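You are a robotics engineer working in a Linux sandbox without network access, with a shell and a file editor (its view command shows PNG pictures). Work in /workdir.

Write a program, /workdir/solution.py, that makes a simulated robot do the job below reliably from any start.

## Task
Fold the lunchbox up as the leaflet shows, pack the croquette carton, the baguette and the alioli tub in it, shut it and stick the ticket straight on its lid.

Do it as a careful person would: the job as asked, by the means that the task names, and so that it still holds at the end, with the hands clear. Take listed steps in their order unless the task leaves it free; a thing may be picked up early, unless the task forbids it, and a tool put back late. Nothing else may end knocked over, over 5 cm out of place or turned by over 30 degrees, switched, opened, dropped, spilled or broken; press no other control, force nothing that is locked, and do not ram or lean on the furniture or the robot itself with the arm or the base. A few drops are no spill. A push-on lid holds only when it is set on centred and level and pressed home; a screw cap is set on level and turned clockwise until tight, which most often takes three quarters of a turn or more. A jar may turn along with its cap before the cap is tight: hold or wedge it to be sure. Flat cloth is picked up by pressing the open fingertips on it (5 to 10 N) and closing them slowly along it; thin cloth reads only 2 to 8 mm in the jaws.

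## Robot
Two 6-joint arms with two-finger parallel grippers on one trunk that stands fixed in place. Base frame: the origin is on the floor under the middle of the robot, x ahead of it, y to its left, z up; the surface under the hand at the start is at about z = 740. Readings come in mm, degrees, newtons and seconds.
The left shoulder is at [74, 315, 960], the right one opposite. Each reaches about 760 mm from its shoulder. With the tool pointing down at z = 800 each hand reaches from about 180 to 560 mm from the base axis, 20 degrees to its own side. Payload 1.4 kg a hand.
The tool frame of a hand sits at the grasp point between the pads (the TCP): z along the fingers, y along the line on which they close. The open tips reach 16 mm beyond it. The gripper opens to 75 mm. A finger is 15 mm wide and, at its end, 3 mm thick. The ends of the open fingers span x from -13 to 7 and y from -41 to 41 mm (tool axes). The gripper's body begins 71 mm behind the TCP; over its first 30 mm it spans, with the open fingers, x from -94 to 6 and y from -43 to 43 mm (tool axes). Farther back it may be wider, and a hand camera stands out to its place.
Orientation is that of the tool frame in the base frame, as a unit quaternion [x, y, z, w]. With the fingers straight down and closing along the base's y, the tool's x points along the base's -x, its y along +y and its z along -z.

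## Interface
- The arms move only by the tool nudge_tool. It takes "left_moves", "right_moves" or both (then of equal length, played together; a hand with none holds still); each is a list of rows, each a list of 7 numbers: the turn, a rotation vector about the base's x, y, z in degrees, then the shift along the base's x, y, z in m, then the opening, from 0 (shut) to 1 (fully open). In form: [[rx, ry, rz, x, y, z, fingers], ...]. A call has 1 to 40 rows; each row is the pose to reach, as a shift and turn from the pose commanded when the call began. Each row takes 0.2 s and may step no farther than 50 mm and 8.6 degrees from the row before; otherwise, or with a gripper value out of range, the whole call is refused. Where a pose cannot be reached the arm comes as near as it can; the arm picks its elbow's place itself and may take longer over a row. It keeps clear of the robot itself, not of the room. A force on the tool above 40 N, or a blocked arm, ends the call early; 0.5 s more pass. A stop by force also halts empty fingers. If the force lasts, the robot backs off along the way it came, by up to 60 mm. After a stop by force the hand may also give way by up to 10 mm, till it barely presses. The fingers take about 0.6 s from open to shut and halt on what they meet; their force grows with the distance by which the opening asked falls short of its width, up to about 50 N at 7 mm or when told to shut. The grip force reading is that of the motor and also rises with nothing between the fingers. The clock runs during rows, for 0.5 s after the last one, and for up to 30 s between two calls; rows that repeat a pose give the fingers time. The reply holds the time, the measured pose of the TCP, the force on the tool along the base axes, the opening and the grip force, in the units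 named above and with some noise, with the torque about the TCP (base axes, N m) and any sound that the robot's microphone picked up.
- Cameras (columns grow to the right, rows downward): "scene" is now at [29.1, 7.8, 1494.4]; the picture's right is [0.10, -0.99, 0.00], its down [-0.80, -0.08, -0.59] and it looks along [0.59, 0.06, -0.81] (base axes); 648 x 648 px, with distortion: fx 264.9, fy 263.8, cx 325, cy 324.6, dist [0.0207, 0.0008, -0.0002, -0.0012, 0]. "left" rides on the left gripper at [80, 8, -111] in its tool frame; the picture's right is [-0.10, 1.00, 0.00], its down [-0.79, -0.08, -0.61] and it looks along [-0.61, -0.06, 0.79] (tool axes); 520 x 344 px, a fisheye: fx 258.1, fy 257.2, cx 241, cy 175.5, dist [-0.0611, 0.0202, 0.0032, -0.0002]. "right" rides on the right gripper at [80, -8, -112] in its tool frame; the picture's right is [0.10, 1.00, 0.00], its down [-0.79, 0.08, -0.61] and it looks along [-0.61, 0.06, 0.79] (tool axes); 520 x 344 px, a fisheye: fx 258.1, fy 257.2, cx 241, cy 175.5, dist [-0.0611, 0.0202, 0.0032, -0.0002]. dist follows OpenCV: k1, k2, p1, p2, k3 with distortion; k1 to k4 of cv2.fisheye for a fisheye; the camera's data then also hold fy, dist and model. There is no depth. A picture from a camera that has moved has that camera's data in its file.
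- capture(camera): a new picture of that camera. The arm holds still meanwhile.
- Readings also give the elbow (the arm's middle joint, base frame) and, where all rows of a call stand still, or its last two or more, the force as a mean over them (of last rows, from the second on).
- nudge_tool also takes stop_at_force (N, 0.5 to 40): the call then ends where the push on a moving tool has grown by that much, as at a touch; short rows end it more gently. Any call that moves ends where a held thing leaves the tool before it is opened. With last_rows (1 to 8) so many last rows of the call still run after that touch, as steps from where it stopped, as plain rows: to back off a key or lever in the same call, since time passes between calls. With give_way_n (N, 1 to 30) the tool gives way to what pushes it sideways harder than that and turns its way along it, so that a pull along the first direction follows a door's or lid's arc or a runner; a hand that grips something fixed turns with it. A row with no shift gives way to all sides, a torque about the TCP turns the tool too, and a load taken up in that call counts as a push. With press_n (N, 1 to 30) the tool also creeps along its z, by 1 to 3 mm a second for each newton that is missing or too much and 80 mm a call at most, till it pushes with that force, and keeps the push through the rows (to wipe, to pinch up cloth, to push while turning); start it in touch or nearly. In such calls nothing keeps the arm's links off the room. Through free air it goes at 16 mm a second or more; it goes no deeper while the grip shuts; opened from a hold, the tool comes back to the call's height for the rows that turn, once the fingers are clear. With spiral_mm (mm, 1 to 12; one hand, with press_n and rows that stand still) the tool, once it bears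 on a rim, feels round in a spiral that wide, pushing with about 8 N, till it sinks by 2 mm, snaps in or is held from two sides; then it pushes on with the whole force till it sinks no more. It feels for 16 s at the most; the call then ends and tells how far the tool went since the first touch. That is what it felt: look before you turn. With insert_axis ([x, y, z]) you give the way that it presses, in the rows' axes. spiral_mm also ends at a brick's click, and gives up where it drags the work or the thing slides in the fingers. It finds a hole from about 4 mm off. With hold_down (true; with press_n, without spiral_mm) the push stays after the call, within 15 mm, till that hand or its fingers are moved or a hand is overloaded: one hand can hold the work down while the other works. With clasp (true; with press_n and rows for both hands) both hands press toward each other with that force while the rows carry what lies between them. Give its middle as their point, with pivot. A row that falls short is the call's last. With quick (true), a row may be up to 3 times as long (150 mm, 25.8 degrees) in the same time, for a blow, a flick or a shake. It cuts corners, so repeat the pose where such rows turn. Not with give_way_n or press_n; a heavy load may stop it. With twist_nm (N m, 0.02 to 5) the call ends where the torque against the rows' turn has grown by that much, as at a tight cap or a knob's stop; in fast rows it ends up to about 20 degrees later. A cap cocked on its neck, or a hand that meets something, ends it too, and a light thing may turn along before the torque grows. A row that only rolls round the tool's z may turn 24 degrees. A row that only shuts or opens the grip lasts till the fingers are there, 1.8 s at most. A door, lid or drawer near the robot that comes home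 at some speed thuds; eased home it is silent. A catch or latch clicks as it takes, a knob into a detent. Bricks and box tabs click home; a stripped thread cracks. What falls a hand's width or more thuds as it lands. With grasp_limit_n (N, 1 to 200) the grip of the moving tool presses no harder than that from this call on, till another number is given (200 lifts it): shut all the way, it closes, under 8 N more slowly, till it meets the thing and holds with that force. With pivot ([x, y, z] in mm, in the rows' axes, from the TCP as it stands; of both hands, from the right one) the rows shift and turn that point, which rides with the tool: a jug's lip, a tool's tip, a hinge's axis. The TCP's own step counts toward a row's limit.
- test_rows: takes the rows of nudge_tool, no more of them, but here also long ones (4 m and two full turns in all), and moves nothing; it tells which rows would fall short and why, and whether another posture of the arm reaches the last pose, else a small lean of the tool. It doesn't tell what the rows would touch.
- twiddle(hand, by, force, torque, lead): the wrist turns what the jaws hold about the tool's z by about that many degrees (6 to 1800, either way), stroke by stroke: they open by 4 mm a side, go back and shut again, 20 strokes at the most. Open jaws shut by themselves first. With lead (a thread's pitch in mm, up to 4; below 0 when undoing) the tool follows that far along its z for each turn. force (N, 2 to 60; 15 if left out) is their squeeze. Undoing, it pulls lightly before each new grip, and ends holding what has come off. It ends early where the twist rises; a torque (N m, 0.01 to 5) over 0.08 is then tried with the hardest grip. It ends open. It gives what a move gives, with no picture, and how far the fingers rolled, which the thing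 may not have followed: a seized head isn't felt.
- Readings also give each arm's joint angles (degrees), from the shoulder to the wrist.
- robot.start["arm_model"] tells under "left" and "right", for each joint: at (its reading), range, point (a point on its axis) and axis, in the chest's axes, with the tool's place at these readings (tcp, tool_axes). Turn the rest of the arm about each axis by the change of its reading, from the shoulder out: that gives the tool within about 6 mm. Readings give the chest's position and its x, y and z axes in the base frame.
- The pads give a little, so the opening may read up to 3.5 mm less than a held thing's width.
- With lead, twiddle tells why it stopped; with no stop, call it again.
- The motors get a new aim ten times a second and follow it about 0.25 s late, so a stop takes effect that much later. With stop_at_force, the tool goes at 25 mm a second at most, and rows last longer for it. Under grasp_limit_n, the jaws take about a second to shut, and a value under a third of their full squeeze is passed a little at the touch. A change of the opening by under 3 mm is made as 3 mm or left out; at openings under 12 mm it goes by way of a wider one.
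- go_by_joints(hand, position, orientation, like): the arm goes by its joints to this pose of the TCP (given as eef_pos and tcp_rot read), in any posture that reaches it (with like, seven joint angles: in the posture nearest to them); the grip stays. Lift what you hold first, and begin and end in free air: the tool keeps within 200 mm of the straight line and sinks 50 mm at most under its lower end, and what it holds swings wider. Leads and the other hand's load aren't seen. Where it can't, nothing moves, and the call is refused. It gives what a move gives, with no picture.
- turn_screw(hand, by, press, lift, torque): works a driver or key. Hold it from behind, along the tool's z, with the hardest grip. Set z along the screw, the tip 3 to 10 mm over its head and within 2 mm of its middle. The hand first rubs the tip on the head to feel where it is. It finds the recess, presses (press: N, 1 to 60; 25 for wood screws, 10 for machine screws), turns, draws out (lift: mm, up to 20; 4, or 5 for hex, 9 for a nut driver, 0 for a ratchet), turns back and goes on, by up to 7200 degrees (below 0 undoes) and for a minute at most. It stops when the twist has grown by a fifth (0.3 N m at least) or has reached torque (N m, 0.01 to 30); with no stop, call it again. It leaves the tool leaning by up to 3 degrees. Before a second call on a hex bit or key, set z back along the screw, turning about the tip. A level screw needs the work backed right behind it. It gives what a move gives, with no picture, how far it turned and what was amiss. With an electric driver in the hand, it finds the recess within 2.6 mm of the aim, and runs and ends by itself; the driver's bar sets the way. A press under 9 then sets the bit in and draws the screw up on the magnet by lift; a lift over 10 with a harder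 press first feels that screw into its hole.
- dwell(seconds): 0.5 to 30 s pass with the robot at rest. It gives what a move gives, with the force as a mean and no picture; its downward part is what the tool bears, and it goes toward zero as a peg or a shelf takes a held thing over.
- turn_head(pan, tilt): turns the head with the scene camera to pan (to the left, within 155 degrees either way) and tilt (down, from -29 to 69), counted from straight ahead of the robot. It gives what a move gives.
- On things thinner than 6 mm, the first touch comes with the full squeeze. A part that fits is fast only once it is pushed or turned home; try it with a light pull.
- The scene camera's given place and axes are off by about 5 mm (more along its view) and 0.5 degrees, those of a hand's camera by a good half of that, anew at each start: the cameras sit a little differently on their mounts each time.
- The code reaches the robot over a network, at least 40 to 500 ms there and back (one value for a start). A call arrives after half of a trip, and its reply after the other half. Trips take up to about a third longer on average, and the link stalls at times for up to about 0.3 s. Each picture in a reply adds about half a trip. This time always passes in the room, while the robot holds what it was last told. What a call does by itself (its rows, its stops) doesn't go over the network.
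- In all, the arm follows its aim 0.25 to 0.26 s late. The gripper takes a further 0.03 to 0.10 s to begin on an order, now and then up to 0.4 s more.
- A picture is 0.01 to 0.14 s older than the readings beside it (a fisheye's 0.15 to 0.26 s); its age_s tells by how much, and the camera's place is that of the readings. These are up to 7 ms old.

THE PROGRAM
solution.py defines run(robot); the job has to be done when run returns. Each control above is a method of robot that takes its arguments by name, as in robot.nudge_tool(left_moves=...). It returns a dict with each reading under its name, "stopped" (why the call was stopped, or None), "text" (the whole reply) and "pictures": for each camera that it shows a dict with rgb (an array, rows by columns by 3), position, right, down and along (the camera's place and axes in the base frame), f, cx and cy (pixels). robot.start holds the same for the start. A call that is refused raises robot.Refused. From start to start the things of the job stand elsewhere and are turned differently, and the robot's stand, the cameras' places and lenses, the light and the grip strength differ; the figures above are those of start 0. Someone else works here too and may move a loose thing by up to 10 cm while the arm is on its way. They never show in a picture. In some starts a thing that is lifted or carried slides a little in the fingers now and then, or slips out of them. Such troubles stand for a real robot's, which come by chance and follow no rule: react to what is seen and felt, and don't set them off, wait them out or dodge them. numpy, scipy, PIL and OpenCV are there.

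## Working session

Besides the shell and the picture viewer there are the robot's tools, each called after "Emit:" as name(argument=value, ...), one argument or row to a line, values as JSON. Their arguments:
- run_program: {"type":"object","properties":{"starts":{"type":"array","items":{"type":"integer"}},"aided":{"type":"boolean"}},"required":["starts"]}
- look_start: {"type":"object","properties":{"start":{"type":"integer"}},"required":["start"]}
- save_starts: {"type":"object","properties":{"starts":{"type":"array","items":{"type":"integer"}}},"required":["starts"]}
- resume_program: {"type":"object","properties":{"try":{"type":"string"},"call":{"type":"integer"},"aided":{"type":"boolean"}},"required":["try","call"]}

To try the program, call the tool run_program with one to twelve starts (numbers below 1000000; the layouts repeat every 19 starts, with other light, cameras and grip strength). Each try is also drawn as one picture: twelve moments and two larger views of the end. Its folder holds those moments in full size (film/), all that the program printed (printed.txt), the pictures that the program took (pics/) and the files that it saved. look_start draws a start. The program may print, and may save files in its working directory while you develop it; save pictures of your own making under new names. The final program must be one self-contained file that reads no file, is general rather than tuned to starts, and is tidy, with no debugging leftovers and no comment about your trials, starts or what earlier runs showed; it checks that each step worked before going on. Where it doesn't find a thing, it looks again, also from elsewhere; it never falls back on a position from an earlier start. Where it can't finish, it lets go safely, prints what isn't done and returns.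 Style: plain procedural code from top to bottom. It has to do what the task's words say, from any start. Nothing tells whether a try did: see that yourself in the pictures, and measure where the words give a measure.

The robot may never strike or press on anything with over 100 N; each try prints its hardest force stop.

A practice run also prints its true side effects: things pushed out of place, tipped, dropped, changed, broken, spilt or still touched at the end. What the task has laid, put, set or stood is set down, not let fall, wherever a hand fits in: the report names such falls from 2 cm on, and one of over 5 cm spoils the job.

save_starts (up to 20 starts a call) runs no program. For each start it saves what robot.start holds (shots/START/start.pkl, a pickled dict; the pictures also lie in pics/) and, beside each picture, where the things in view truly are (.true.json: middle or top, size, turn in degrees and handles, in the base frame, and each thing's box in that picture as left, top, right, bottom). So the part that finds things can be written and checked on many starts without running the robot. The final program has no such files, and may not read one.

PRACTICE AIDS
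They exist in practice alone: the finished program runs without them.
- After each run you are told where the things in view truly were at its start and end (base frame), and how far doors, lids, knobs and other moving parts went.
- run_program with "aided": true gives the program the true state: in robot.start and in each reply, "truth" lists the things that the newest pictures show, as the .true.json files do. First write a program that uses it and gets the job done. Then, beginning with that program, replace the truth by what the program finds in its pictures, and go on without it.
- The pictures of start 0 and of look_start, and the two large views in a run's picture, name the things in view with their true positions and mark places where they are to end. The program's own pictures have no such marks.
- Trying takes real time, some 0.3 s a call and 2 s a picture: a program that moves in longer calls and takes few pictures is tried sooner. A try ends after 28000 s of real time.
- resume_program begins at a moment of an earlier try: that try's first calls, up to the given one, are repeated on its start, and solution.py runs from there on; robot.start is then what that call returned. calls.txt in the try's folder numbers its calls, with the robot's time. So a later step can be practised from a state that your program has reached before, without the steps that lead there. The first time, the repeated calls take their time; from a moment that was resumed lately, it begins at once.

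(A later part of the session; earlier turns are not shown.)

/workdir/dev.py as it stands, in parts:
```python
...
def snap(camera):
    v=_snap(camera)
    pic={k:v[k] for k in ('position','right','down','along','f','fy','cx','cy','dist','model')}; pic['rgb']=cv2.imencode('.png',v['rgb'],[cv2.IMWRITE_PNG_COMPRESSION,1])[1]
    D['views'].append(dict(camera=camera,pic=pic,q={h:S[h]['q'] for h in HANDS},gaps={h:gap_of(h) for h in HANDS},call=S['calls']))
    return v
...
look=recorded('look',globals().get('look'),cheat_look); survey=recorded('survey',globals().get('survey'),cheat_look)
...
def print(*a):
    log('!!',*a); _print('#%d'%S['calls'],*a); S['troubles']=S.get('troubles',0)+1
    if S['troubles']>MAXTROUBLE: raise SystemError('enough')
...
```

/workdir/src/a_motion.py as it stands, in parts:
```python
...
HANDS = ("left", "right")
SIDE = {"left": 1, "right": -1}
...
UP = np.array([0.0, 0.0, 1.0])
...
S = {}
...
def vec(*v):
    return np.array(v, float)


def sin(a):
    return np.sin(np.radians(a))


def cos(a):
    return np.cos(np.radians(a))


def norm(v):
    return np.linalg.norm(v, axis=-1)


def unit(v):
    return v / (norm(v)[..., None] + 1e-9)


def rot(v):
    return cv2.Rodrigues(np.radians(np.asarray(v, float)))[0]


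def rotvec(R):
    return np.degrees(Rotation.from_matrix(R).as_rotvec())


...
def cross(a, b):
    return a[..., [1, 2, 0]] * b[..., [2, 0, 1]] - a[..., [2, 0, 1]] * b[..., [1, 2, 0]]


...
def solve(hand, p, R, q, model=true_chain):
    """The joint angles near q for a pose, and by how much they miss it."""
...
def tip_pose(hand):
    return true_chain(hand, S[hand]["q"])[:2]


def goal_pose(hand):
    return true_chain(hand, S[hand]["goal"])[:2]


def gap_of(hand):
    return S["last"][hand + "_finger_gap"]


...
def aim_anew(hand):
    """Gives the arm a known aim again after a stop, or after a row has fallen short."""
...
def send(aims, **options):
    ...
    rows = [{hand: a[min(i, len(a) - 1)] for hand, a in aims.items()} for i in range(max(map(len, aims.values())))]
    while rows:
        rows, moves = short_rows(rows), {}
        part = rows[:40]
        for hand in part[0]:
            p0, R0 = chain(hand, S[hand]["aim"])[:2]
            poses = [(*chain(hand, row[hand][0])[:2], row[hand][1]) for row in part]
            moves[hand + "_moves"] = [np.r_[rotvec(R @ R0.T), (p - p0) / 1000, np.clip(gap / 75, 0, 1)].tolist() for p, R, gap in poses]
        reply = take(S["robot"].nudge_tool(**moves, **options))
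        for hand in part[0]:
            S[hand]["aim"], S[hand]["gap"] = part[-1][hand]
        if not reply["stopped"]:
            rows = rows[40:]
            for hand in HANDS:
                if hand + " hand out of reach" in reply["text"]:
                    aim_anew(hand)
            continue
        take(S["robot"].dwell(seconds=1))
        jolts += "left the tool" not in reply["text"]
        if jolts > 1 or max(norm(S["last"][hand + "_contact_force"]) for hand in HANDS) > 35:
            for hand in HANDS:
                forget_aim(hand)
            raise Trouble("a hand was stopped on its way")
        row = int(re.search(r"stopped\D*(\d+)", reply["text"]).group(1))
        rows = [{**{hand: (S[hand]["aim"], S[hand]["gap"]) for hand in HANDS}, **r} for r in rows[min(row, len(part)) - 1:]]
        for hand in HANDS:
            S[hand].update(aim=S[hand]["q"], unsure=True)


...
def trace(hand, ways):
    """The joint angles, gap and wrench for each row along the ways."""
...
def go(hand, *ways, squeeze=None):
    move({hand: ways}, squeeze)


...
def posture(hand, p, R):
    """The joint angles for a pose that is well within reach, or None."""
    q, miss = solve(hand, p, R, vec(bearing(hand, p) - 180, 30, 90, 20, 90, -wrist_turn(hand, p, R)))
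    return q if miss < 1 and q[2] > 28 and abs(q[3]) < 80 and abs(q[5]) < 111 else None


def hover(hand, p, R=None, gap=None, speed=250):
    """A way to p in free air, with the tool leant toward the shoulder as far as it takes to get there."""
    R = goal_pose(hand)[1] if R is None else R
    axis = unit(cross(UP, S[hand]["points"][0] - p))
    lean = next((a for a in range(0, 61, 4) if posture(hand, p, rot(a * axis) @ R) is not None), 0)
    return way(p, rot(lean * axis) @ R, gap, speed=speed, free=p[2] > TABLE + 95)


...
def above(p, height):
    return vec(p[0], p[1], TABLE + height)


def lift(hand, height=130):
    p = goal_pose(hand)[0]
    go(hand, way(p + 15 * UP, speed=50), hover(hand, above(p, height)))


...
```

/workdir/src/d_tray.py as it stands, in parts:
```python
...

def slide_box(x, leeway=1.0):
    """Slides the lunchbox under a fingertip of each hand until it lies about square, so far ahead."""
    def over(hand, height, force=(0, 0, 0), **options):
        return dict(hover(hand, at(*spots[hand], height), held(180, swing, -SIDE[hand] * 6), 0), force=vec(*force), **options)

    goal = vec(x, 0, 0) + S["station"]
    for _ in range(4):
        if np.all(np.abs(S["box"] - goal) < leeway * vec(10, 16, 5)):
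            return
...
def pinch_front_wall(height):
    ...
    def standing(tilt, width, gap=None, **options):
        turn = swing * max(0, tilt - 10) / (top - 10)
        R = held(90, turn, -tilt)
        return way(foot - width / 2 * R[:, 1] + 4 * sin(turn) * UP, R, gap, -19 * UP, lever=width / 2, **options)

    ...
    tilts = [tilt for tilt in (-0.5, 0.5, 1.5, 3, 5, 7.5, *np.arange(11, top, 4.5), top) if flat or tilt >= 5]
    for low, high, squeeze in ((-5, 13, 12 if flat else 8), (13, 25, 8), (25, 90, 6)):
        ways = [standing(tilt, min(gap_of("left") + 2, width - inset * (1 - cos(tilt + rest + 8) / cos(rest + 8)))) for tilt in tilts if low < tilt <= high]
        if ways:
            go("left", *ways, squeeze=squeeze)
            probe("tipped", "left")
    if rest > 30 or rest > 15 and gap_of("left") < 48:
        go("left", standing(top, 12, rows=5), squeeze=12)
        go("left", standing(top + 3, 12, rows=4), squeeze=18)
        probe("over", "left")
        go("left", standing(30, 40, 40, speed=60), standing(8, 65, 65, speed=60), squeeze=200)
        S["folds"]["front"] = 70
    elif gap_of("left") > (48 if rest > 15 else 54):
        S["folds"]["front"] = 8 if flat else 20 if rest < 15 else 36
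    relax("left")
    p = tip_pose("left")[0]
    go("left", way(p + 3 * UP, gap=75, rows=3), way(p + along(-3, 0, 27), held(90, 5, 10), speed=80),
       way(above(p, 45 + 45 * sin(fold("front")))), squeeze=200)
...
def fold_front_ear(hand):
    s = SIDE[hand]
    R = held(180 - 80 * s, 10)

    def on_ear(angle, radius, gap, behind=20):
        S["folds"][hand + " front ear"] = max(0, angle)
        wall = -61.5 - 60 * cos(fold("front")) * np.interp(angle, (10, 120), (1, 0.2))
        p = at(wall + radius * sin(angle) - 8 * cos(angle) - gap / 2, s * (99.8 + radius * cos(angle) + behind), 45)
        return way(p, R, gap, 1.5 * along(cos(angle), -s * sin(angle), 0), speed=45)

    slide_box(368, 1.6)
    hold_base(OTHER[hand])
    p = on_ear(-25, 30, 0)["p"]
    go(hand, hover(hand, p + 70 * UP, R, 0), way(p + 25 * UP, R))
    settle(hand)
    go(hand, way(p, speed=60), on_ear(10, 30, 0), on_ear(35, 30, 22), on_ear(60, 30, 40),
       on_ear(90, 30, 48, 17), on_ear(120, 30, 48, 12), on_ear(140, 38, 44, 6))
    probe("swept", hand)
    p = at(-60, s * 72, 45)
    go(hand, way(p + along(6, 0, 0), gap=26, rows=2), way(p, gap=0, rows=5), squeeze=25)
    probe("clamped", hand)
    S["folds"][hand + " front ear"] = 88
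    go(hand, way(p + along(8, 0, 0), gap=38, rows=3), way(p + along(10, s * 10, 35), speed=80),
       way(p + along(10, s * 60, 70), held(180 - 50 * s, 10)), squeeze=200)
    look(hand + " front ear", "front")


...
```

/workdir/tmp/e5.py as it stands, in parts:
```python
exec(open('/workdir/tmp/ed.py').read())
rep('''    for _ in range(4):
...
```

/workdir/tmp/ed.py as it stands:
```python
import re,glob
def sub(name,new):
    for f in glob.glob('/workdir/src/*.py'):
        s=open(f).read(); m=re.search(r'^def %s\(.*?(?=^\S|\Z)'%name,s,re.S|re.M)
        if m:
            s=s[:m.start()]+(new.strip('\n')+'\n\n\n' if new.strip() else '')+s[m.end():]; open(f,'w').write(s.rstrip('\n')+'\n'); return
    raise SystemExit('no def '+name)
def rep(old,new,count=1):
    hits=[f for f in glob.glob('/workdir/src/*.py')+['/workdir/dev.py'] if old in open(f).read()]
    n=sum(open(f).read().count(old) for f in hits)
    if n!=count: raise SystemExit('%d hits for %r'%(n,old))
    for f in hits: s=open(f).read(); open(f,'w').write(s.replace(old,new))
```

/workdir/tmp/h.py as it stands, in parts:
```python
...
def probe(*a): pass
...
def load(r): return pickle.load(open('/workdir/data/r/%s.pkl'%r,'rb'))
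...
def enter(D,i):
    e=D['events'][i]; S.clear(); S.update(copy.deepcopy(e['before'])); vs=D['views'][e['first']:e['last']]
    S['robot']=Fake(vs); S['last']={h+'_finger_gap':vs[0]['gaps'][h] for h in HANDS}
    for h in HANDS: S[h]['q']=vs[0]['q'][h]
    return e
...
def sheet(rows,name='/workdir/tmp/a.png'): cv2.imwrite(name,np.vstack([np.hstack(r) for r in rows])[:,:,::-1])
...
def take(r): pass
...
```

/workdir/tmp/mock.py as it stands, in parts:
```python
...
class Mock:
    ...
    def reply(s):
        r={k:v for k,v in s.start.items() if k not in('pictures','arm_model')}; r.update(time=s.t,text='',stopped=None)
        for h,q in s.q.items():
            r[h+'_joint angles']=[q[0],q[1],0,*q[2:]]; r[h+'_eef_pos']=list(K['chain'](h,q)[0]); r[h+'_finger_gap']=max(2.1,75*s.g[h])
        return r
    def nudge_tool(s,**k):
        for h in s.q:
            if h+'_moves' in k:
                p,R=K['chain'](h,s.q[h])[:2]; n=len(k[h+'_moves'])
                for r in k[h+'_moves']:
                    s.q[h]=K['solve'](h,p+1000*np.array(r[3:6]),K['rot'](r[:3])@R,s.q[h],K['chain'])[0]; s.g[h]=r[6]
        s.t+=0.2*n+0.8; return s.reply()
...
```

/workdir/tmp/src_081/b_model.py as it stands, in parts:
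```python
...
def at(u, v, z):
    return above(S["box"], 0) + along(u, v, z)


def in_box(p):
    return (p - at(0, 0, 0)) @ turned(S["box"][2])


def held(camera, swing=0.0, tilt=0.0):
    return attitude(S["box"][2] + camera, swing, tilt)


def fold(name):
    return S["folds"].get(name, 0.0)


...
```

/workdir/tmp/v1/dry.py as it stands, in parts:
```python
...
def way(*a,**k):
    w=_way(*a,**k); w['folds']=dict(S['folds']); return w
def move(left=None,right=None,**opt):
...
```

```bash
cd /workdir && python3 tmp/lg.py '088_start55' 4,5 24 'look|slid|survey|>>' | cut -c1-150;  python3 tmp/lg.py '088_start55' 7 100 | tail -7 | cut -c1-150; python3 tmp/lg.py '088_start55' 8 26 | cut -c1-170
```

```text
## 088_start55
look e7 #106 [341,74,-28] q0.95 | ERR [0,0,0]
slid #110 l [10,76,2]e[0,-1,-1] r0F[2,2,6] g 0.0 r [8,-79,2]e[-1,0,-1] r1F[-2,4,8] g 0.0 | [6,24,-15]
look e8 #115 [331,23,-15] moved [6,23,-15] q0.95 | ERR [1,0,0]
look e9 #120 [331,23,-15] q0.94 | ERR [0,0,0]
slid #124 l [20,77,2]e[0,0,-1] r0F[3,2,7] g 0.0 r [19,-80,2]e[-1,-2,-1] r0F[-3,2,10] g 0.0 | [3,10,-10]
look e10 #129 [328,9,-9] moved [3,9,-9] q0.95 | ERR [1,0,0]
look e11 #134 [328,10,-9] q0.94 | ERR [1,0,0]
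slid #138 l [27,78,2]e[4,1,-1] r1F[4,2,7] g 0.0 r [21,-78,2]e[-2,0,-1] r0F[-5,2,8] g 0.0 | [2,7,-8]
look e12 #143 [328,7,-8] moved [3,7,-8] q0.94 | ERR [1,0,0]
look e13 #148 [328,7,-8] q0.94 | ERR [1,0,0]
slid #152 l [26,77,2]e[4,0,-1] r1F[4,1,10] g 0.0 r [21,-78,2]e[-2,0,-1] r0F[-4,2,7] g 0.0 | [3,7,-8]
look e14 #157 [328,6,-8] moved [3,6,-8] q0.94 | ERR [0,-1,0]
!! fold the left back ear: the lunchbox would not slide into place
survey e15 #170 [328,7,-8] q0.95 | ERR [0,0,0]
look e16 #175 [328,7,-8] q0.94 | ERR [0,0,0]
slid #179 l [29,79,2]e[5,1,-1] r1F[5,0,9] g 0.0 r [22,-78,2]e[-1,-1,-1] r0F[-5,0,7] g 0.0 | [2,6,-7]
look e17 #184 [328,6,-7] moved [3,6,-7] q0.94 | ERR [1,0,0]
look e18 #189 [328,6,-7] q0.95 | ERR [1,0,0]
slid #193 l [27,79,2]e[3,1,-1] r1F[4,2,10] g 0.0 r [23,-79,2]e[-1,-1,-1] r0F[-4,1,7] g 0.0 | [2,5,-7]
look e19 #198 [327,5,-6] moved [3,5,-6] q0.95 | ERR [1,-1,0]
look e20 #203 [327,5,-6] q0.95 | ERR [1,0,0]
slid #207 l [26,79,2]e[4,1,-1] r1F[4,0,6] g 0.0 r [23,-79,2]e[-1,-1,-1] r0F[-3,1,6] g 0.0 | [2,5,-6]
look e21 #212 [327,4,-6] moved [2,4,-6] q0.94 | ERR [1,-1,0]
look e22 #217 [327,5,-6] q0.95 | ERR [1,0,0]
look e26 #255 [327,4,-6] q0.95 | ERR [1,0,0]
>> #256 left hand out of reach, approached as far as the arm can: row 4 (row 4: the arm would meet
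>> #258 left hand out of reach, approached as far as the arm can: row 1 (row 1: the arm would meet
>> #260 left hand out of reach, approached as far as the arm can: row 1 (row 1: the arm would meet
>> #262 left hand out of reach, approached as far as the arm can: row 1 (row 1: the arm would meet
slid #263 l [-6,69,36]e[0,0,0] r0F[0,-1,0] g 0.0 r [-21,-62,31]e[-5,2,28] r4F[-1,0,2] g 0.0 | [2,5,-6]
>> #264 left hand out of reach, approached as far as the arm can: row 1 (row 1: the arm would meet
look e27 #269 [327,4,-6] moved [2,4,-6] q0.92 | ERR [0,-1,0]
look e28 #274 [327,5,-6] q0.93 | ERR [0,0,0]
>> #275 stopped in row 3 (right hand): the force on the tool passed its limit at 50 N (the readings are from after the stop); the commanded pose is no
slid #280 l [-19,69,3]e[-3,1,0] r0F[2,2,5] g 0.0 r [-16,-69,2]e[0,-2,-1] r1F[-1,2,10] g 0.0 | [2,2,-5]
look e29 #287 [328,1,-5] moved [3,1,-5] q0.94 | ERR [1,0,0]
look e30 #292 [328,2,-5] q0.95 | ERR [1,0,0]
>> #293 left hand out of reach, approached as far as the arm can: row 3 (row 3: the arm would meet
>> #295 left hand out of reach, approached as far as the arm can: row 1 (row 1: the arm would meet
>> #297 left hand out of reach, approached as far as the arm can: row 1 (row 1: the arm would meet
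>> #299 left hand out of reach, approached as far as the arm can: row 1 (row 1: the arm would meet
slid #300 l [-7,65,69]e[0,0,0] r0F[1,-1,1] g 0.0 r [-19,-64,53]e[-3,0,50] r3F[-1,-1,2] g 0.0 | [2,2,-5]
>> #301 left hand out of reach, approached as far as the arm can: row 1 (row 1: the arm would meet
look e31 #306 [328,1,-5] moved [3,1,-5] q0.94 | ERR [0,-1,0]
look e32 #311 [328,1,-5] q0.94 | ERR [1,0,0]
>> #312 stopped in row 4 (right hand): the force on the tool passed its limit at 59 N (the readings are from after the stop); the commanded pose is no
>> #314 left hand out of reach, approached as far as the arm can: row 2 (row 2: the arm would meet
>> #316 left hand out of reach, approached as far as the arm can: row 1 (row 1: the arm would meet
tipped #482 l [-66,82,3]e[4,-1,-4] r1F[-3,0,19] g 36.0 | front76
tipped #483 l [-56,83,5]e[7,1,-7] r3F[-2,0,18] g 18.4 | front104
tipped #484 l [-54,84,2]e[-1,2,-9] r3F[-3,-1,19] g 3.1 | front127
over #486 l [-54,85,2]e[-4,2,-7] r3F[-7,-1,19] g 2.7 | front130
>> #488 left hand out of reach, approached as far as the arm can: row 1 (row 1: the arm would meet
>> #492 left hand out of reach, approached as far as the arm can: row 1 (row 1: the arm would meet
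look e45 #496 [401,-2,0] q0.84 | ERR [0,0,0] front74 RBE93
## 088_start55
===== 8 fold the right front ear #496
>> #497 right hand out of reach, approached as far as the arm can: row 4 (row 4: the arm would mee
>> #499 right hand out of reach, approached as far as the arm can: row 2 (row 2: the arm would mee
look e46 #504 [403,2,6] moved [2,4,7] q0.85 | ERR [1,0,0] front-21 back34 base3 front76 RBE93
>> #505 left hand out of reach, approached as far as the arm can: row 3 (row 3: the arm would meet
>> #507 right hand out of reach, approached as far as the arm can: row 2 (row 2: the arm would mee
>> #509 right hand out of reach, approached as far as the arm can: row 1 (row 1: the arm would mee
>> #511 right hand out of reach, approached as far as the arm can: row 1 (row 1: the arm would mee
slid #512 l [-25,80,18]e[25,1,16] r77F[1,-4,-2] g 2.0 r [41,-59,16]e[0,0,0] r0F[0,1,0] g 0.0 | [54,9,15] front96 LO2 RBE.
>> #513 stopped in row 2 (left hand): the arm was blocked (arm near the other arm); the commanded
look e47 #521 [367,112,4] moved [-1,112,4] q0.07 | ERR [-6,56,-64] front-3 left outer+25 left top+6 left inner+5 back+5 base+8 base32 front76 RBE93 LO.
!! fold the right front ear: the lunchbox is not where and as it should be
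guess #534 0.038768664 0.9188790560471977 | front72 LO-5 back. base. RBE.
survey e48 #534 [392,46,74] moved [25,-66,70] q0.92 | ERR [0,0,0] left back ear+6 left outer+5 back32 base2 LBE96 LO.
look e49 #539 [394,46,74] moved [2,0,0] q0.90 | ERR [1,0,0] left back ear+5 left outer+5 base.
slid #543 l [4,65,3]e[-6,-2,0] r1F[-6,0,8] g 0.0 r [14,-58,2]e[6,4,-1] r2F[3,3,8] g 0.0 | [22,12,53] front61 LBE.
look e50 #548 [368,48,-8] moved [1,48,-8] q0.12 | ERR [-16,40,-58] front+10 left back ear+5 base+42 base43 front71 LBE94
!! fold the right front ear: the lunchbox is not where and as it should be
guess #561 0.07263643 0.9325513196480938 | [-1,1,0] LO-3 front. back. base. LBE.
survey e51 #561 [385,7,51] moved [17,-41,59] q0.93 | ERR [1,-1,0] back30 front60 LO.
look e52 #566 [386,8,51] moved [1,1,0] q0.90 | ERR [2,0,0]
slid #570 l [9,68,3]e[2,2,0] r0F[-7,1,8] g 0.0 r [11,-62,2]e[3,0,-1] r1F[5,0,9] g 0.0 | [19,9,48]
look e53 #575 [335,56,-29] moved [-33,56,-29] q0.11 | ERR [-48,50,-76] base+40 base41 front63
!! fold the right front ear: the lunchbox is not where and as it should be
guess #588 0.07878252 0.926865671641791 | [-1,0,0] LO-2 back. front. base.
survey e54 #588 [383,6,47] moved [48,-50,76] q0.93 | ERR [1,0,0] back31 front60 LO.
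```

```bash
cd /workdir && python3 tmp/lg.py '088_start53' 15 40 'things|behind|pulled|>>|gripped|down' | sed 's/ err\[[^]]*\]//g' | cut -c1-120;  python3 tmp/lg.py '088_start44' 15 8 'things|behind|pulled|>>' | sed 's/ err\[[^]]*\]//g'| cut -c1-120; python3 tmp/lg.py '088_start43' 14 12 | cut -c1-150; grep -h " over " runs/08[68]*/log.txt | sed 's/.* g /g/; s/|.*front=/f/; s/ [A-Za-z]*=.*//' | tr '\n' ';'
```

```text
## 088_start53
things e51 #595 s1.08 s1.09 cro[684,203,-68] z16 t0 ali[583,348,0] z22 t0
things e52 #596 s1.09 s1.08 cro[684,203,-68] z16 t0 ali[583,348,0] z22 t0
gripped #623 l [190,355,21]e[-4,-1,-10] r1F[4,0,-1] g 53.0 | LI86 LT94 RT93
down #632 l [109,242,30]e[1,0,-1] r0F[0,1,-1] g 53.0 | RI87
things e57 #636 s1.08 s1.09 cro[684,203,-68] z16 t0 ali[500,239,0] z22 t0
things e58 #637 s1.09 s1.08 cro[684,203,-68] z16 t0 ali[500,239,0] z22 t0
gripped #664 l [111,245,30]e[1,0,0] r0F[-1,0,0] g 53.3 | RT.
down #673 l [108,242,32]e[1,0,0] r0F[0,1,-1] g 53.3 |
things e63 #677 s1.08 s1.09 cro[684,203,-68] z16 t0 ali[496,239,0] z22 t0
things e64 #678 s1.09 s1.08 cro[684,203,-68] z16 t0 ali[496,239,0] z22 t0
gripped #701 l [105,246,30]e[0,0,-1] r0F[1,-1,0] g 53.3 |
down #710 l [110,242,32]e[3,0,0] r0F[1,0,0] g 53.3 |
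things e69 #714 s1.08 s1.09 cro[684,203,-68] z16 t0 ali[504,240,0] z22 t0
things e70 #715 s1.09 s1.08 cro[684,203,-68] z16 t0 ali[504,240,0] z22 t0
gripped #741 l [116,246,33]e[2,0,2] r0F[1,0,1] g 52.9 |
down #748 l [108,242,33]e[0,0,2] r0F[0,0,0] g 52.9 |
!! pack the croquette carton: the croquette carton is out of reach
things e76 #766 s1.08 s1.09 cro[684,203,-68] z16 t0 ali[496,239,0] z22 t0
things e77 #767 s1.09 s1.08 cro[684,203,-68] z16 t0 ali[496,239,0] z22 t0
gripped #793 l [107,245,32]e[2,0,1] r0F[1,-1,0] g 54.0 | [-1,0,0]
down #800 l [106,243,33]e[-1,1,1] r0F[0,0,0] g 54.0 | [-1,0,0]
things e82 #804 s1.08 s1.09 cro[684,203,-68] z16 t0 ali[495,240,0] z22 t0
things e83 #805 s1.09 s1.08 cro[684,203,-68] z16 t0 ali[495,240,0] z22 t0
gripped #829 l [105,245,33]e[1,0,2] r0F[1,1,0] g 53.8 | [-1,0,0]
down #838 l [107,242,33]e[0,0,1] r0F[2,0,2] g 53.8 | [-1,0,0]
things e88 #842 s1.08 s1.08 cro[684,203,-68] z16 t0 ali[497,239,0] z22 t0
things e89 #843 s1.09 s1.08 cro[684,203,-68] z16 t0 ali[497,239,0] z22 t0
gripped #870 l [108,244,32]e[2,0,1] r0F[0,0,0] g 53.6 | [-1,0,0]
down #878 l [106,242,32]e[-1,0,0] r0F[1,0,-1] g 53.6 | [-1,0,0]
things e94 #882 s1.08 s1.09 cro[684,203,-68] z16 t0 ali[494,239,0] z22 t0
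things e95 #883 s1.09 s1.08 cro[684,203,-68] z16 t0 ali[494,239,0] z22 t0
gripped #903 l [102,244,31]e[-1,0,0] r0F[-1,0,0] g 53.8 | [-1,0,0]
>> #910 stopped in row 4 (left hand): the held thing left the tool; the commanded pose is now the
down #914 l [107,241,31]e[0,-1,0] r0F[0,1,0] g 0.0 | [-1,0,0]
!! pack the croquette carton: the croquette carton is out of reach
things e101 #949 s1.08 s0.83 s0.80 l0.63 s0.87 l0.55 s0.86 l0.76 s0.84 l0.74 s0.70 l0.74 cro[684,203,-68] z16 t0 ali[500
!! pack the croquette carton: the alioli tub was not found
things e103 #980 s1.08 s0.83 s0.82 l0.68 s0.83 l0.60 s0.83 l0.68 s0.83 l0.74 s0.69 l0.70 cro[684,203,-68] z16 t0 ali[500
!! pack the croquette carton: the alioli tub was not found
!! Not done: pack the croquette carton, pack the alioli tub, fold the lid's flaps, crease the lid, shut the lid, stick t
## 088_start44
things e45 #553 s1.09 s1.09 cro[697,183,76] z16 t0 ali[428,328,0] z22 t0
behind #561 l [356,162,14]e[1,0,0] r0F[-8,2,2] g 44.6 | LI86 LT94
pulled #562 l [141,207,18]e[4,-1,4] r1F[4,0,-1] g 44.6 | RI86
things e47 #565 s1.10 s1.09 cro[500,223,77] z16 t0 ali[428,328,0] z22 t0
things e48 #566 s1.09 s1.10 cro[500,223,77] z16 t0 ali[428,328,0] z22 t0
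things e53 #597 s1.10 s1.09 cro[500,223,76] z16 t0 ali[384,238,0] z22 t0
things e54 #598 s1.09 s1.09 cro[500,223,77] z16 t0 ali[384,238,0] z22 t0
things e59 #633 s1.09 s1.09 cro[500,223,77] z16 t0 ali[375,239,0] z22 t0
## 088_start43
===== 14 pack the baguette #468
match #469 s bag 0.25 [424,-4,86]
things e31 #471 s1.29 s1.08 s1.08 bag[663,360,-28] err[-1,-1,1] z15 t0 cro[652,231,-87] err[0,-1,-1] z16 t0 ali[469,397,0] err[1,-1,0] z22 t0
spot e32 #474 l1.69 bag[666,357,-29] err[2,-4,0] z15 t0
spot e33 #477 l1.58 bag[666,357,-29] err[2,-4,0] z15 t0
spot e34 #484 l1.50 bag[666,357,-30] err[2,-4,-1] z15 t0
spot e35 #491 l1.45 bag[664,358,-31] err[0,-3,-2] z15 t0
>> #499 stopped in row 3 (left hand): the held thing left the tool; the commanded pose is now the
gripped #502 l [286,354,32]e[11,0,21] r3F[-3,0,3] g 0.0 | [0,1,0] LI87 LT92 RI86 RT93
!! pack the baguette: the fingers missed the baguette
!! pack the baguette: a place is out of reach
!! pack the baguette: a place is out of reach
g3.8 f126;g2.9 f128;g2.8 f128;g2.7 f131;g3.7 f125;g7.7 f123;g16.1 f116;g3.4 f126;g2.7 f131;g2.6 f132;g19.8 f113;g2.6 f131;g3.2 f125;g2.9 f126;g2.7 f130;g2.3 f130;
```

```bash
cd /workdir && sed -n '485,510p' runs/088_start43/calls.txt | cut -c1-150; cat > tmp/t11.py <<'E'
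exec(open('/workdir/tmp/h.py').read())
rows=[]
for r,es in (('088_43',((34,'left'),(35,'left'),(31,'scene'))),('088_53',((51,'scene'),(99,'left'),(101,'scene')))):
    D=load(r); row=[]
    for i,c in es:
        e=enter(D,i); v=snap(c); im=v['rgb'].copy()
        print(r,i,tip_pose('left')[0],goal_pose('left')[0],S['left']['q'],S['left']['calibration'][15:])
        row.append(im[::-1,::-1] if c=='left' else cv2.resize(im[200:372,130:390],None,fx=2,fy=2))
    rows.append(row)
sheet(rows)
E
OMP_NUM_THREADS=1 python3 tmp/t11.py
```

```text
485 679.6 s nudge_tool
486 680.4 s nudge_tool
487 681.2 s nudge_tool
488 682.0 s nudge_tool
489 683.6 s nudge_tool
490 684.7 s dwell
491 684.8 s capture
492 685.8 s nudge_tool
493 686.6 s nudge_tool
494 687.4 s nudge_tool
495 688.2 s nudge_tool
496 691.5 s nudge_tool
497 692.9 s nudge_tool
498 694.8 s nudge_tool
499 695.9 s nudge_tool
500 697.5 s dwell
501 698.5 s nudge_tool
502 699.9 s nudge_tool
503 700.8 s nudge_tool
504 701.8 s nudge_tool
505 703.0 s nudge_tool
506 704.2 s nudge_tool
507 705.0 s go_by_joints
508 706.2 s nudge_tool
509 707.4 s nudge_tool
510 708.3 s nudge_tool
088_43 34 [661.5 356.3 764.4] [662.1 359.2 766.6] [ -7.9  75.4  31.5  48.1  71.8 -37.1] [4.5 9.3 1.2]
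088_43 35 [668.9 353.2 749.8] [669.9 354.8 751. ] [ -7.5  82.3  20.8  51.7  71.8 -36.9] [4.5 9.3 1.2]
088_43 31 [251.1 430.3 978.5] [337.9 195.3 940.1] [-29.6  -7.2 107.7  74.3  87.3 -32.4] [4.5 9.3 1.2]
088_53 51 [250.5 428.6 980.7] [374.7 198.3 890. ] [-28.2  -5.2 105.3  75.5  88.5 -29.9] [-3.1  4.7  1.5]
088_53 99 [498.5 241.7 770.3] [497.9 242.7 770.8] [ 8.8 46.6 83.4 38.2 90.5 -0.3] [-3.1  4.7  1.5]
088_53 101 [251.9 432.3 979.6] [345. 238. 980.] [-28.5  -4.2 104.7  75.4  89.2 -29.2] [-3.1  4.7  1.5]
```

View /workdir/tmp/a.png

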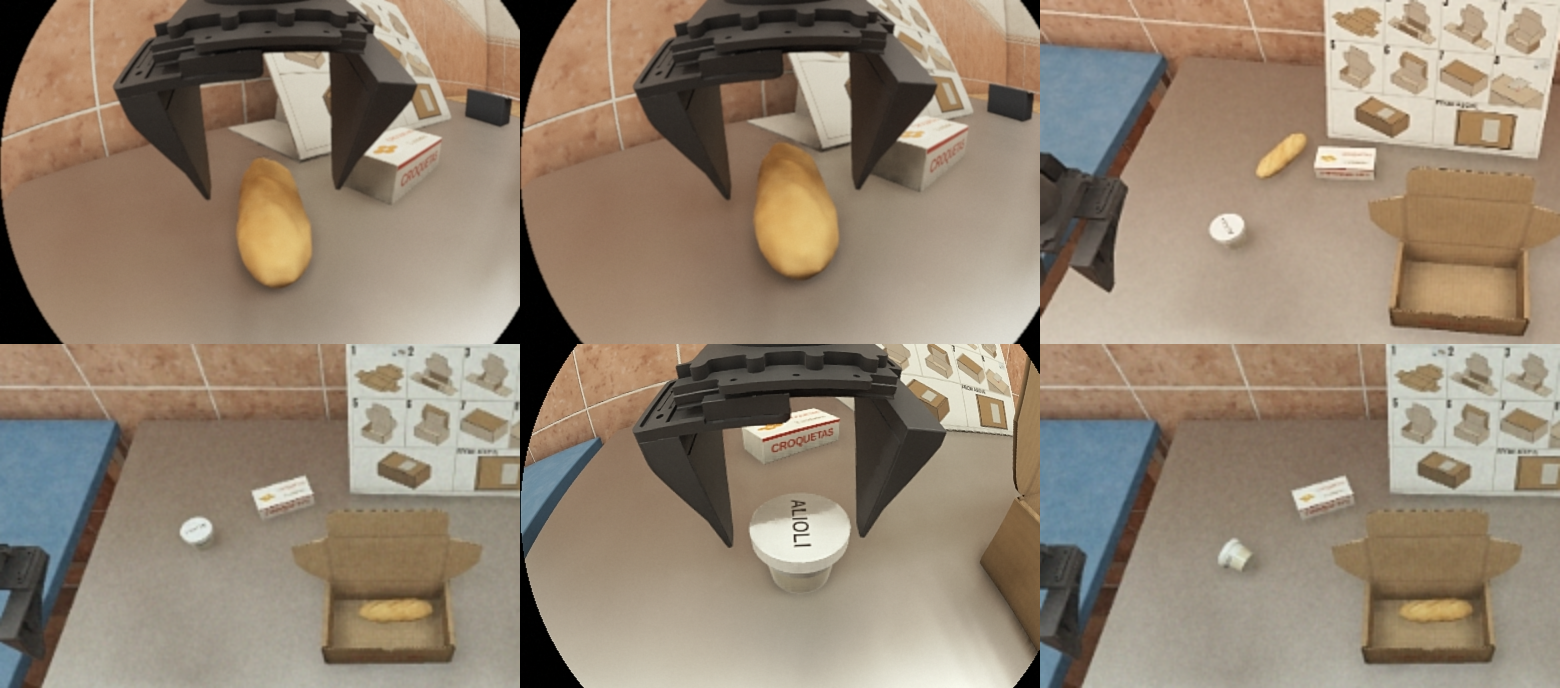

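```bash
cd /workdir && python3 tmp/lg.py '08[68]_start*' 3,14,15,16 99 'gripped' | grep gripped | sed 's/gripped #[0-9]* l //; s/ r[0-9]*F.* g / g/; s/ |.*//' | sort -t'[' -k2 -n | tr '\n' ' ' | cut -c1-3200; echo; for f in runs/08[368]_*/log.txt; do awk -v f=$f '/^=====/{s=$2} /hand out of reach/{c[s" "$3]++} /stopped in row/&&!/left the tool/{c[s" STOP"]++} END{printf "%s:",substr(f,6,12); for(k in c) printf " [%s x%d]",k,c[k]; print ""}' $f; done
```

```text
[-159,167,31]e[0,0,0] g53.4 [-78,257,32]e[0,0,1] g53.6 [-64,365,10]e[0,-1,0] g36.9 [-21,336,9]e[-1,1,-1] g37.4 [-19,244,31]e[0,0,0] g52.9 [-19,244,31]e[0,0,0] g53.6 [-19,245,31]e[-1,0,0] g53.6 [-18,244,30]e[0,0,0] g53.6 [-14,244,31]e[0,0,0] g54.0 [-13,245,29]e[-2,1,-1] g53.6 [-12,242,32]e[0,0,1] g53.6 [-12,244,31]e[0,0,0] g53.6 [-11,242,30]e[-2,0,-1] g53.6 [-11,244,32]e[0,0,2] g54.0 [-10,241,31]e[0,0,0] g54.0 [-10,245,31]e[-1,0,0] g54.0 [-8,239,32]e[1,-1,1] g53.6 [-7,242,32]e[0,0,1] g52.9 [2,321,10]e[0,0,0] g37.2 [3,321,10]e[-1,0,0] g37.2 [4,400,10]e[-1,0,0] g36.7 [13,305,22]e[1,-1,0] g51.5 [14,304,22]e[-1,-1,0] g51.2 [17,305,22]e[1,0,0] g51.5 [37,332,31]e[0,0,0] g53.6 [41,303,10]e[0,0,0] g37.1 [44,383,22]e[0,0,0] g51.1 [48,304,8]e[-1,0,-1] g37.3 [50,447,20]e[-1,0,-2] g51.5 [85,373,11]e[0,0,2] g36.7 [95,403,21]e[-1,1,-1] g51.5 [98,334,21]e[-1,0,0] g51.6 [101,303,9]e[0,0,-1] g37.1 [101,319,10]e[1,0,0] g37.1 [102,244,31]e[-1,0,0] g53.8 [105,245,33]e[1,0,2] g53.8 [105,246,30]e[0,0,-1] g53.3 [105,404,10]e[0,2,0] g37.2 [106,243,32]e[4,-2,1] g53.6 [107,241,31]e[-1,0,0] g53.8 [107,245,32]e[2,0,1] g54.0 [107,247,22]e[1,0,0] g51.5 [108,244,32]e[2,0,1] g53.6 [110,242,32]e[0,0,1] g53.3 [110,311,9]e[0,0,-1] g37.2 [110,403,20]e[-2,0,-2] g51.9 [111,245,30]e[1,0,0] g53.3 [111,245,33]e[2,-1,2] g53.7 [111,319,10]e[0,0,0] g37.2 [111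,418,9]e[0,0,0] g37.4 [111,510,9]e[-1,0,-1] g37.2 [113,243,22]e[0,0,0] g51.5 [114,241,31]e[0,0,0] g53.0 [116,246,33]e[2,0,2] g52.9 [129,313,10]e[0,1,0] g36.6 [130,278,9]e[0,-1,-1] g37.2 [134,265,32]e[3,-1,1] g53.0 [142,372,30]e[0,0,-1] g53.8 [150,274,10]e[1,0,1] g37.4 [154,251,22]e[-1,1,0] g51.5 [154,261,10]e[-1,0,0] g37.1 [155,231,10]e[0,0,0] g36.9 [169,287,25]e[3,0,3] g51.5 [190,355,21]e[-4,-1,-10] g53.0 [200,486,34]e[0,0,3] g53.2 [212,295,9]e[1,1,0] g38.5 [217,309,22]e[0,0,0] g51.2 [221,210,29]e[-1,0,-2] g54.0 [227,447,26]e[0,0,2] g51.4 [228,187,9]e[1,-1,-1] g36.9 [229,338,23]e[-1,0,0] g51.5 [232,378,30]e[-1,0,-2] g53.8 [274,520,34]e[1,0,2] g53.8 [281,366,31]e[0,1,-2] g53.7 [286,354,32]e[11,0,21] g0.0 [288,320,28]e[-3,0,-4] g53.3 [308,242,18]e[-1,1,-5] g51.1 [327,155,7]e[-1,1,-3] g37.2 [337,192,24]e[1,-2,0] g51.5 [342,324,29]e[-2,1,-4] g53.8 [352,341,34]e[0,0,2] g53.0 [362,105,21]e[-1,0,-3] g51.5 

083_start2/l:
083_start3/l:
083_start4/l: [12 STOP x1]
083_start6/l: [12 STOP x1]
083_start7/l:
083_start8/l:
086_start10/:
086_start11/: [7 STOP x1]
086_start12/:
086_start2/l:
086_start8/l:
086_start9/l:
088_start39/:
088_start40/:
088_start42/:
088_start43/:
088_start44/:
088_start52/:
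088_start53/: [7 STOP x1]
088_start54/: [10 left x1] [11 right x1]
088_start55/: [8 STOP x1] [8 right x5] [6 STOP x1] [8 left x1] [6 left x5] [5 STOP x3] [7 left x2] [5 left x15] [5 right x1] [6 right x2]
088_start56/:
```

```bash
cd /workdir && cat tmp/dry2.py tmp/mock.py; python3 - <<'E'
import pickle,glob,numpy as np
np.set_printoptions(precision=1,suppress=True,linewidth=200)
for n in (55,54,53):
    c=pickle.load(open('runs/088_start%d/ckpt_4.pkl'%n,'rb'))
    for h in('left','right'): print(n,h,c[h]['calibration'][[0,1,2,3,4,5,12,13,14,15,16,17]])
print(c['left']['limits'].T)
E
```

```text
# python3 tmp/dry2.py LAYOUTS CAL [limit] : offline reach / clearance check
import pickle,types,glob,sys
from scipy.spatial import cKDTree
L2={'__name__':'x'}; exec(open('tmp/lay2.py').read(),L2)
for f in sorted(glob.glob('src/*.py')): exec(compile(open(f).read(),f,'exec'))
A=np.array; np.set_printoptions(precision=1,suppress=True,linewidth=200)
src=open('tmp/v1/dry.py').read(); exec(src[src.index('def hand_points'):src.index('REPORT={}')])
import functools; hand_points=functools.lru_cache(None)(hand_points)
REPORT={}; QR={}; PANELCHECK='-p' in sys.argv
def note(key,d,*info):
    if d<REPORT.get(key,(1e9,))[0]: REPORT[key]=(d,info)
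def check_row(st,folds,moving):
    C={}
    for h,(q,gap,aim) in st.items():
        p,R=true_chain(h,q)[:2]; P,L=hand_points(round(gap),h); W=P@R.T+p; tip=in_box(p).round(); C[h]=(W,L,tip)
        if h not in moving: continue
        lo,hi=QR.get(h,(q,q)); QR[h]=(np.minimum(lo,q),np.maximum(hi,q))
        pc,Rc=chain(h,aim)[:2]; Wc=(P+TIP)@Rc.T+pc
        d=np.hypot(np.maximum(Wc[:,0]-160,0),np.maximum(np.maximum(780-Wc[:,2],Wc[:,2]-865),0)); i=d.argmin(); note((h,'PLATE'),d[i]-12,L[i],tip)
        m=L!='tip'; i=np.where(m)[0][W[m,2].argmin()]; note((h,'table'),W[i,2]-740+5,L[i],tip)
        for n in S['things']:
            if n not in S['packed'] and n!='ticket': 
                m2=(L!='tip')&(L!='finger') if n==S.get('target') else L!=''
                note((h,n),distance_to(n,W[m2]),tip)
        if PANELCHECK:
            for (n,Pn),(R,t) in zip(PANELS.items(),panel_frames(S['box'],folds)):
                d=slab_dist((W[m]-t)@R,A(Pn[3])); i=d.argmin(); note((h,n),d[i],L[m][i],tip)
    if norm(C['left'][2]-C['right'][2])<400:
        d,i=cKDTree(C['left'][0]).query(C['right'][0]); j=d.argmin(); note(('both','HANDS'),d[j],C['right'][1][j],C['left'][1][i[j]],C['left'][2],C['right'][2])
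        note(('both','LIMIT'),arm_gap(st['left'][2],st['right'][2])-10,C['left'][2],C['right'][2])
_way=way
def way(*a,**k):
    w=_way(*a,**k); w['folds']=dict(S['folds']); return w
def move(ways,squeeze=None):
    rows={}; S['braced']={}
    for h,ws in ways.items():
        rows[h]=[]; prev=dict(S['shown'])
        for w in ws:
            st=trace(h,[w]); aims=compensate(h,st)
            if w['p'] is not None: note((h,'MISS'),9-norm(true_chain(h,st[-1][0])[0]-w['p']),in_box(w['p']).round())
            for k,s in enumerate(st): rows[h].append((s[0],s[1],aims[k][0],{n:prev.get(n,0)+(v-prev.get(n,0))*(k+1)/len(st) for n,v in w['folds'].items()}))
            S[h].update(goal=st[-1][0],q=st[-1][0],gap=st[-1][1],force=st[-1][2],aim=aims[-1][0]); prev=w['folds']
    n=max(len(r) for r in rows.values()); S['t']+=0.2*n+0.9
    for i in range(n):
        f=max(rows.values(),key=len)[i][3]
        check_row({h:(rows[h][min(i,len(rows[h])-1)][:3] if h in rows else (S[h]['q'],S[h]['gap'],S[h]['aim'])) for h in HANDS},f,rows)
    S['shown']=f
def settle(*a,**k): S['t']+=1.5
def relax(h): S[h]['force']=np.zeros(6)
def probe(tag,*a):
    if tag in('station','pulled'): NOTES.append(f'{tag} {a[0]}')
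    if tag=='pulled':
        p=S['things'][S['target']]; g,R=goal_pose('left'); p[:2]=(g-(SIZES[S['target']][1]/2+15)*unit(R[:,2]*[1,1,0]))[:2]
    if tag=='down': NOTES.append('%s sw%d to %s'%(*S['held'],goal_pose('left')[0].round()))
def look(*a,**k): pass
def spot(name): S['target']=name
def find_things(): park(*HANDS)
def gap_of(h):
    import inspect; f=inspect.currentframe().f_back.f_code.co_name
    return dict(grip_card=2,hold_walls=2,pinch_front_wall=68,crease_front_wall=50,latch_side=8,holds=45,set_down=45,crease_tuck=2).get(f,S[h]['gap'])
CALS=pickle.load(open('data/cals.pkl','rb'))
def dry(n,cal,lim,only=None):
    global NOTES
    S.clear(); setup(types.SimpleNamespace(start=pickle.load(open(f'shots/{cal}/start.pkl','rb')),dwell=lambda **k:None))
    for h in HANDS: S[h]['calibration']=CALS[cal,h]
    T=L2['things'](n); S.update(box=vec(*T['lunchbox']['centre'][:2],T['lunchbox']['yaw']+90),shown={},t=0)
    for k in SIZES: t=T['label feeder' if k=='feeder' else k]; S['things'][k]=vec(*t['centre'][:2],t['yaw']+90*(k in('ticket','feeder')))
    park(*HANDS); REPORT.clear()
    for i,(task,step,args,done) in list(enumerate(STEPS))[3:]:
        NOTES=[]
        if only and i not in only:
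            if i==13: S['folds']={k:90 for k in PANELS if k not in('base','lid','tuck') and 'wing' not in k}; S['box']=vec(398+S['station'][0],0,0); S['shown']=dict(S['folds'])
            if i==19: S['folds']={k:90 for k in PANELS if k!='base'}
            continue
        try: step(*args)
        except Trouble as e: NOTES.append('TROUBLE %s'%e)
        if i==6: S['folds']['back']=35
        if i==7: S['folds']['front']=71
        out=NOTES+['%s %s %.0f %s'%(k[0][0],k[1],d,' '.join(map(str,info))) for k,(d,info) in REPORT.items() if d<lim]
        if out: print(f'L{n} s{i} t{S["t"]:.0f}',' | '.join(out))
        REPORT.clear(); QR.clear()
if __name__=='__main__':
    for n in eval(sys.argv[1]): dry(n,int(sys.argv[2]),float(sys.argv[3]),eval(sys.argv[4]) if len(sys.argv)>4 and sys.argv[4]!='-p' else None)
import pickle,numpy as np
K={}; exec(open('tmp/v1/core.py').read(),K)
class Mock:
    class Refused(Exception): pass
    def __init__(s,n):
        s.start=pickle.load(open(f'shots/{n}/start.pkl','rb'))
        import json,glob
        d={}
        for f in glob.glob(f'shots/{n}/pics/*.true.json'):
            T=json.load(open(f)); T=T if isinstance(T,list) else T['things']; d.update({t['name']:t for t in T})
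        s.start['truth']=list(d.values())
        K['setup'](s); s.q={h:K['S'][h]['q'].copy() for h in K['HANDS']}; s.g={h:1 for h in s.q}; s.t=0
    def reply(s):
        r={k:v for k,v in s.start.items() if k not in('pictures','arm_model')}; r.update(time=s.t,text='',stopped=None)
        for h,q in s.q.items():
            r[h+'_joint angles']=[q[0],q[1],0,*q[2:]]; r[h+'_eef_pos']=list(K['chain'](h,q)[0]); r[h+'_finger_gap']=max(2.1,75*s.g[h])
        return r
    def nudge_tool(s,**k):
        for h in s.q:
            if h+'_moves' in k:
                p,R=K['chain'](h,s.q[h])[:2]; n=len(k[h+'_moves'])
                for r in k[h+'_moves']:
                    s.q[h]=K['solve'](h,p+1000*np.array(r[3:6]),K['rot'](r[:3])@R,s.q[h],K['chain'])[0]; s.g[h]=r[6]
        s.t+=0.2*n+0.8; return s.reply()
    def dwell(s,**k): return s.reply()
    def go_by_joints(s,**k): return s.reply()
    def capture(s,camera): return dict(pictures={camera:s.start['pictures'][camera]},text='',truth=s.start['truth'])
if __name__=='__main__':
    import sys,os; G={}; exec(compile(open('solution.py').read(),'solution.py','exec'),G)
    G['require']=lambda *a:None
    for n in sys.argv[1:]:
        m=Mock(int(n)); os.makedirs('tmp/mk',exist_ok=True); os.chdir('tmp/mk')
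        G['STEPS'][:]=[(t,f,a,(lambda c:lambda *a:c.append(1) or len(c)>1)([])) for t,f,a,d in G['STEPS']]
        G['run'](m); print(n,m.t); os.chdir('../..')
55 left [-0.3  0.7  0.1  1.6 -2.8  2.   0.4 -1.   0.9  7.   1.6 -3. ]
55 right [ 0.2  1.1  0.9 -0.1  0.3  2.5  0.2 -1.1  0.5  8.4 -3.2  1.8]
54 left [-0.2  0.6  0.6  3.9 -2.3  0.5 -0.3 -0.7  0.6 24.6  0.1 -3.8]
54 right [-0.1  1.1 -0.1  0.5 -1.7  2.7 -0.3 -0.8 -0.3  9.2 -3.6  1.1]
53 left [-0.2  1.   0.4 -0.9 -0.8  0.6  0.3 -1.1  0.5 -3.1  4.7  1.5]
53 right [ 0.1  0.9  0.8  2.1 -0.3  1.2  0.1 -1.   0.3 12.9  4.1 -0.1]
[[-148.  -88.    2.  -88.    2. -118.]
 [ 173.  118.  175.   88.  178.  118.]]
```

```bash
cd /workdir && cat > tmp/e.py <<'E'
exec(open('/workdir/tmp/ed.py').read())
rep('''        reply = take(S["robot"].nudge_tool(**moves, **options))
        for hand in part[0]:
            S[hand]["aim"], S[hand]["gap"] = part[-1][hand]
        if not reply["stopped"]:
            rows = rows[40:]
            for hand in HANDS:
                if hand + " hand out of reach" in reply["text"]:
                    aim_anew(hand)
            continue
''','''        reply = take(S["robot"].nudge_tool(**moves, **options))
        short = {hand: int(row) for hand, row in re.findall(r"(left|right) hand out of reach\\D*(\\d+)", reply["text"])}
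        for hand in part[0]:
            S[hand]["aim"], S[hand]["gap"] = part[min([len(part), *short.values()]) - 1][hand]
        if short and not reply["stopped"]:
            shortfall = max(norm(tip_pose(hand)[0] - goal_pose(hand)[0]) for hand in aims)
            for hand in short:
                aim_anew(hand)
            require(shortfall < 15, "a hand fell short of its place")
            return
        if not reply["stopped"]:
            rows = rows[40:]
            continue
''')
sub('slide_box','''
def slide_spot(hand):
    """Where a fingertip slides the lunchbox. The farther out that is, the better the box turns with the hands."""
    v = SIDE[hand] * (135 if fold(hand + " outer") < 12 and fold(hand + " top") < 12 else 70)
    if max(fold("left back ear"), fold("right back ear")) > 30:
        return -10 if fold("front") < 30 else 10, v
    u = np.clip((325 - S["box"][0] + v * sin(S["box"][2])) / cos(S["box"][2]), 0, 105)
    return max(u, 80) if u > 48 else u, v


def slide_box(x, leeway=1.0):
    """Slides the lunchbox under a fingertip of each hand until it lies about square, so far ahead."""
    def over(hand, height, force=(0, 0, 0), **options):
        return dict(hover(hand, at(*spots[hand], height), held(180, swing, -SIDE[hand] * 6), 0), force=vec(*force), **options)

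    goal = vec(x, 0, 0) + S["station"]
    for _ in range(5):
        if np.all(np.abs(S["box"] - goal) < leeway * vec(10, 16, 5)):
            return
        swing = 0 if fold("back") < 10 else 14 if fold("back") < 50 else 25
        spots = {hand: slide_spot(hand) for hand in HANDS}
        if S["anchor"]:
            lift(S["anchor"])
        move({hand: [over(hand, 120)] for hand in HANDS}, 200)
        look()
        move({hand: [over(hand, 14, speed=120), over(hand, 3, speed=15), over(hand, 3, -6 * UP, rows=3)] for hand in HANDS})
        S["anchor"] = None
        S["folds"].pop("base", None)
        spots = {hand: in_box(tip_pose(hand)[0])[:2] for hand in HANDS}
        start, pulls = S["box"], {}
        ways = {hand: [] for hand in HANDS}
        for k in (0.25, 0.5, 0.75, 1):
            S["box"] = start + (goal - start) * k
            for hand in HANDS:
                pulls[hand] = 1.8 * unit(over(hand, 3)["p"] - tip_pose(hand)[0])
                ways[hand].append(over(hand, 3, pulls[hand] - 6 * UP, speed=50))
        for _ in range(3):
            move({hand: w + w[-1:] for hand, w in ways.items()})
            for hand in HANDS:
                pulls[hand] = pulls[hand] + np.clip(0.15 * (goal_pose(hand)[0] - tip_pose(hand)[0]), -2, 2) * (1, 1, 0)
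                ways[hand] = [over(hand, 3, pulls[hand] - 6 * UP)]
        probe("slid", *HANDS)
        move({hand: [over(hand, 3, -5 * UP, rows=2), over(hand, 18, speed=50), over(hand, 130)] for hand in HANDS})
        look(leeway=120)
    require(np.all(np.abs(S["box"] - goal) < (leeway + 0.5) * vec(10, 16, 5)), "the lunchbox would not slide into place")
''')
rep('''s * (99.8 + radius * cos(angle) + behind), 45)''','''s * (99.8 + radius * cos(angle) + behind),
               np.interp(angle, (20, 80), (33, 45)))''')
rep('''hover(hand, p + 70 * UP, R, 0), way(p + 25 * UP, R))''','''hover(hand, p + 82 * UP, R, 0), way(p + 37 * UP, R))''')
rep('''        go("left", standing(top + 3, 12, rows=4), squeeze=18)
''','''        for squeeze in (18, 26, 34):
            if squeeze == 18 or gap_of("left") > 10:
                go("left", standing(top + 3, 12, rows=4), squeeze=squeeze)
''')
E
python3 tmp/e.py; sed -n '/^def arm_gap/,/^REPORT/p' tmp/v1/dry.py; cat > tmp/t14.py <<'E'
exec(open('/workdir/tmp/h.py').read())
D=load('088_43'); e=enter(D,35)
p,R=goal_pose('left'); q,m=solve('left',p+(11,0,21),R,S['left']['q']); print(q,m); S['left']['goal']=S['left']['q']=q
p=goal_pose('left')[0]
w=[way(p + 15 * UP, speed=50), hover('left', above(p, 130))]
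print(rotvec(w[1]['R']@R.T),[posture('left',above(p,130),rot(a*unit(cross(UP, S['left']["points"][0] - p)))@R) for a in (0,10,20,30,40)])
def require(*a): print(a[0],end=' ')
for s in trace('left',w): print(s[0])
E
python3 tmp/t14.py
```

```text
def arm_gap(ql,qr):
    return (np.linalg.norm(spheres('left',ql)[:,None]-spheres('right',qr),axis=2)-AX[:,3,None]-AX[:,3]).min()
REPORT={}; QR={}
[ -7.5  80.1  20.8  52.9  71.9 -36.6] 9.854224163378333
[ 0.8 -8.8  0.2] [None, array([ -7.7,  57. ,  47.4,  40.2,  71.5, -36.7]), array([ -7.8,  46.5,  71.9,  16. ,  71.1, -36.6]), array([ -7.9,  41.6,  88. ,  -5.3,  70.8, -36.3]), array([ -8. ,  40.4,  99.5, -25.8,  70.5, -36. ])]
True True False False [ -7.5  81.3  16.6  55.8  71.9 -36.6]
[ -7.5  81.9  13.7  58.   71.9 -36.6]
[ -7.7 116.    4.   86.   71.3 -37.3]
[ -7.8 116.    4.   86.   70.9 -37.6]
```

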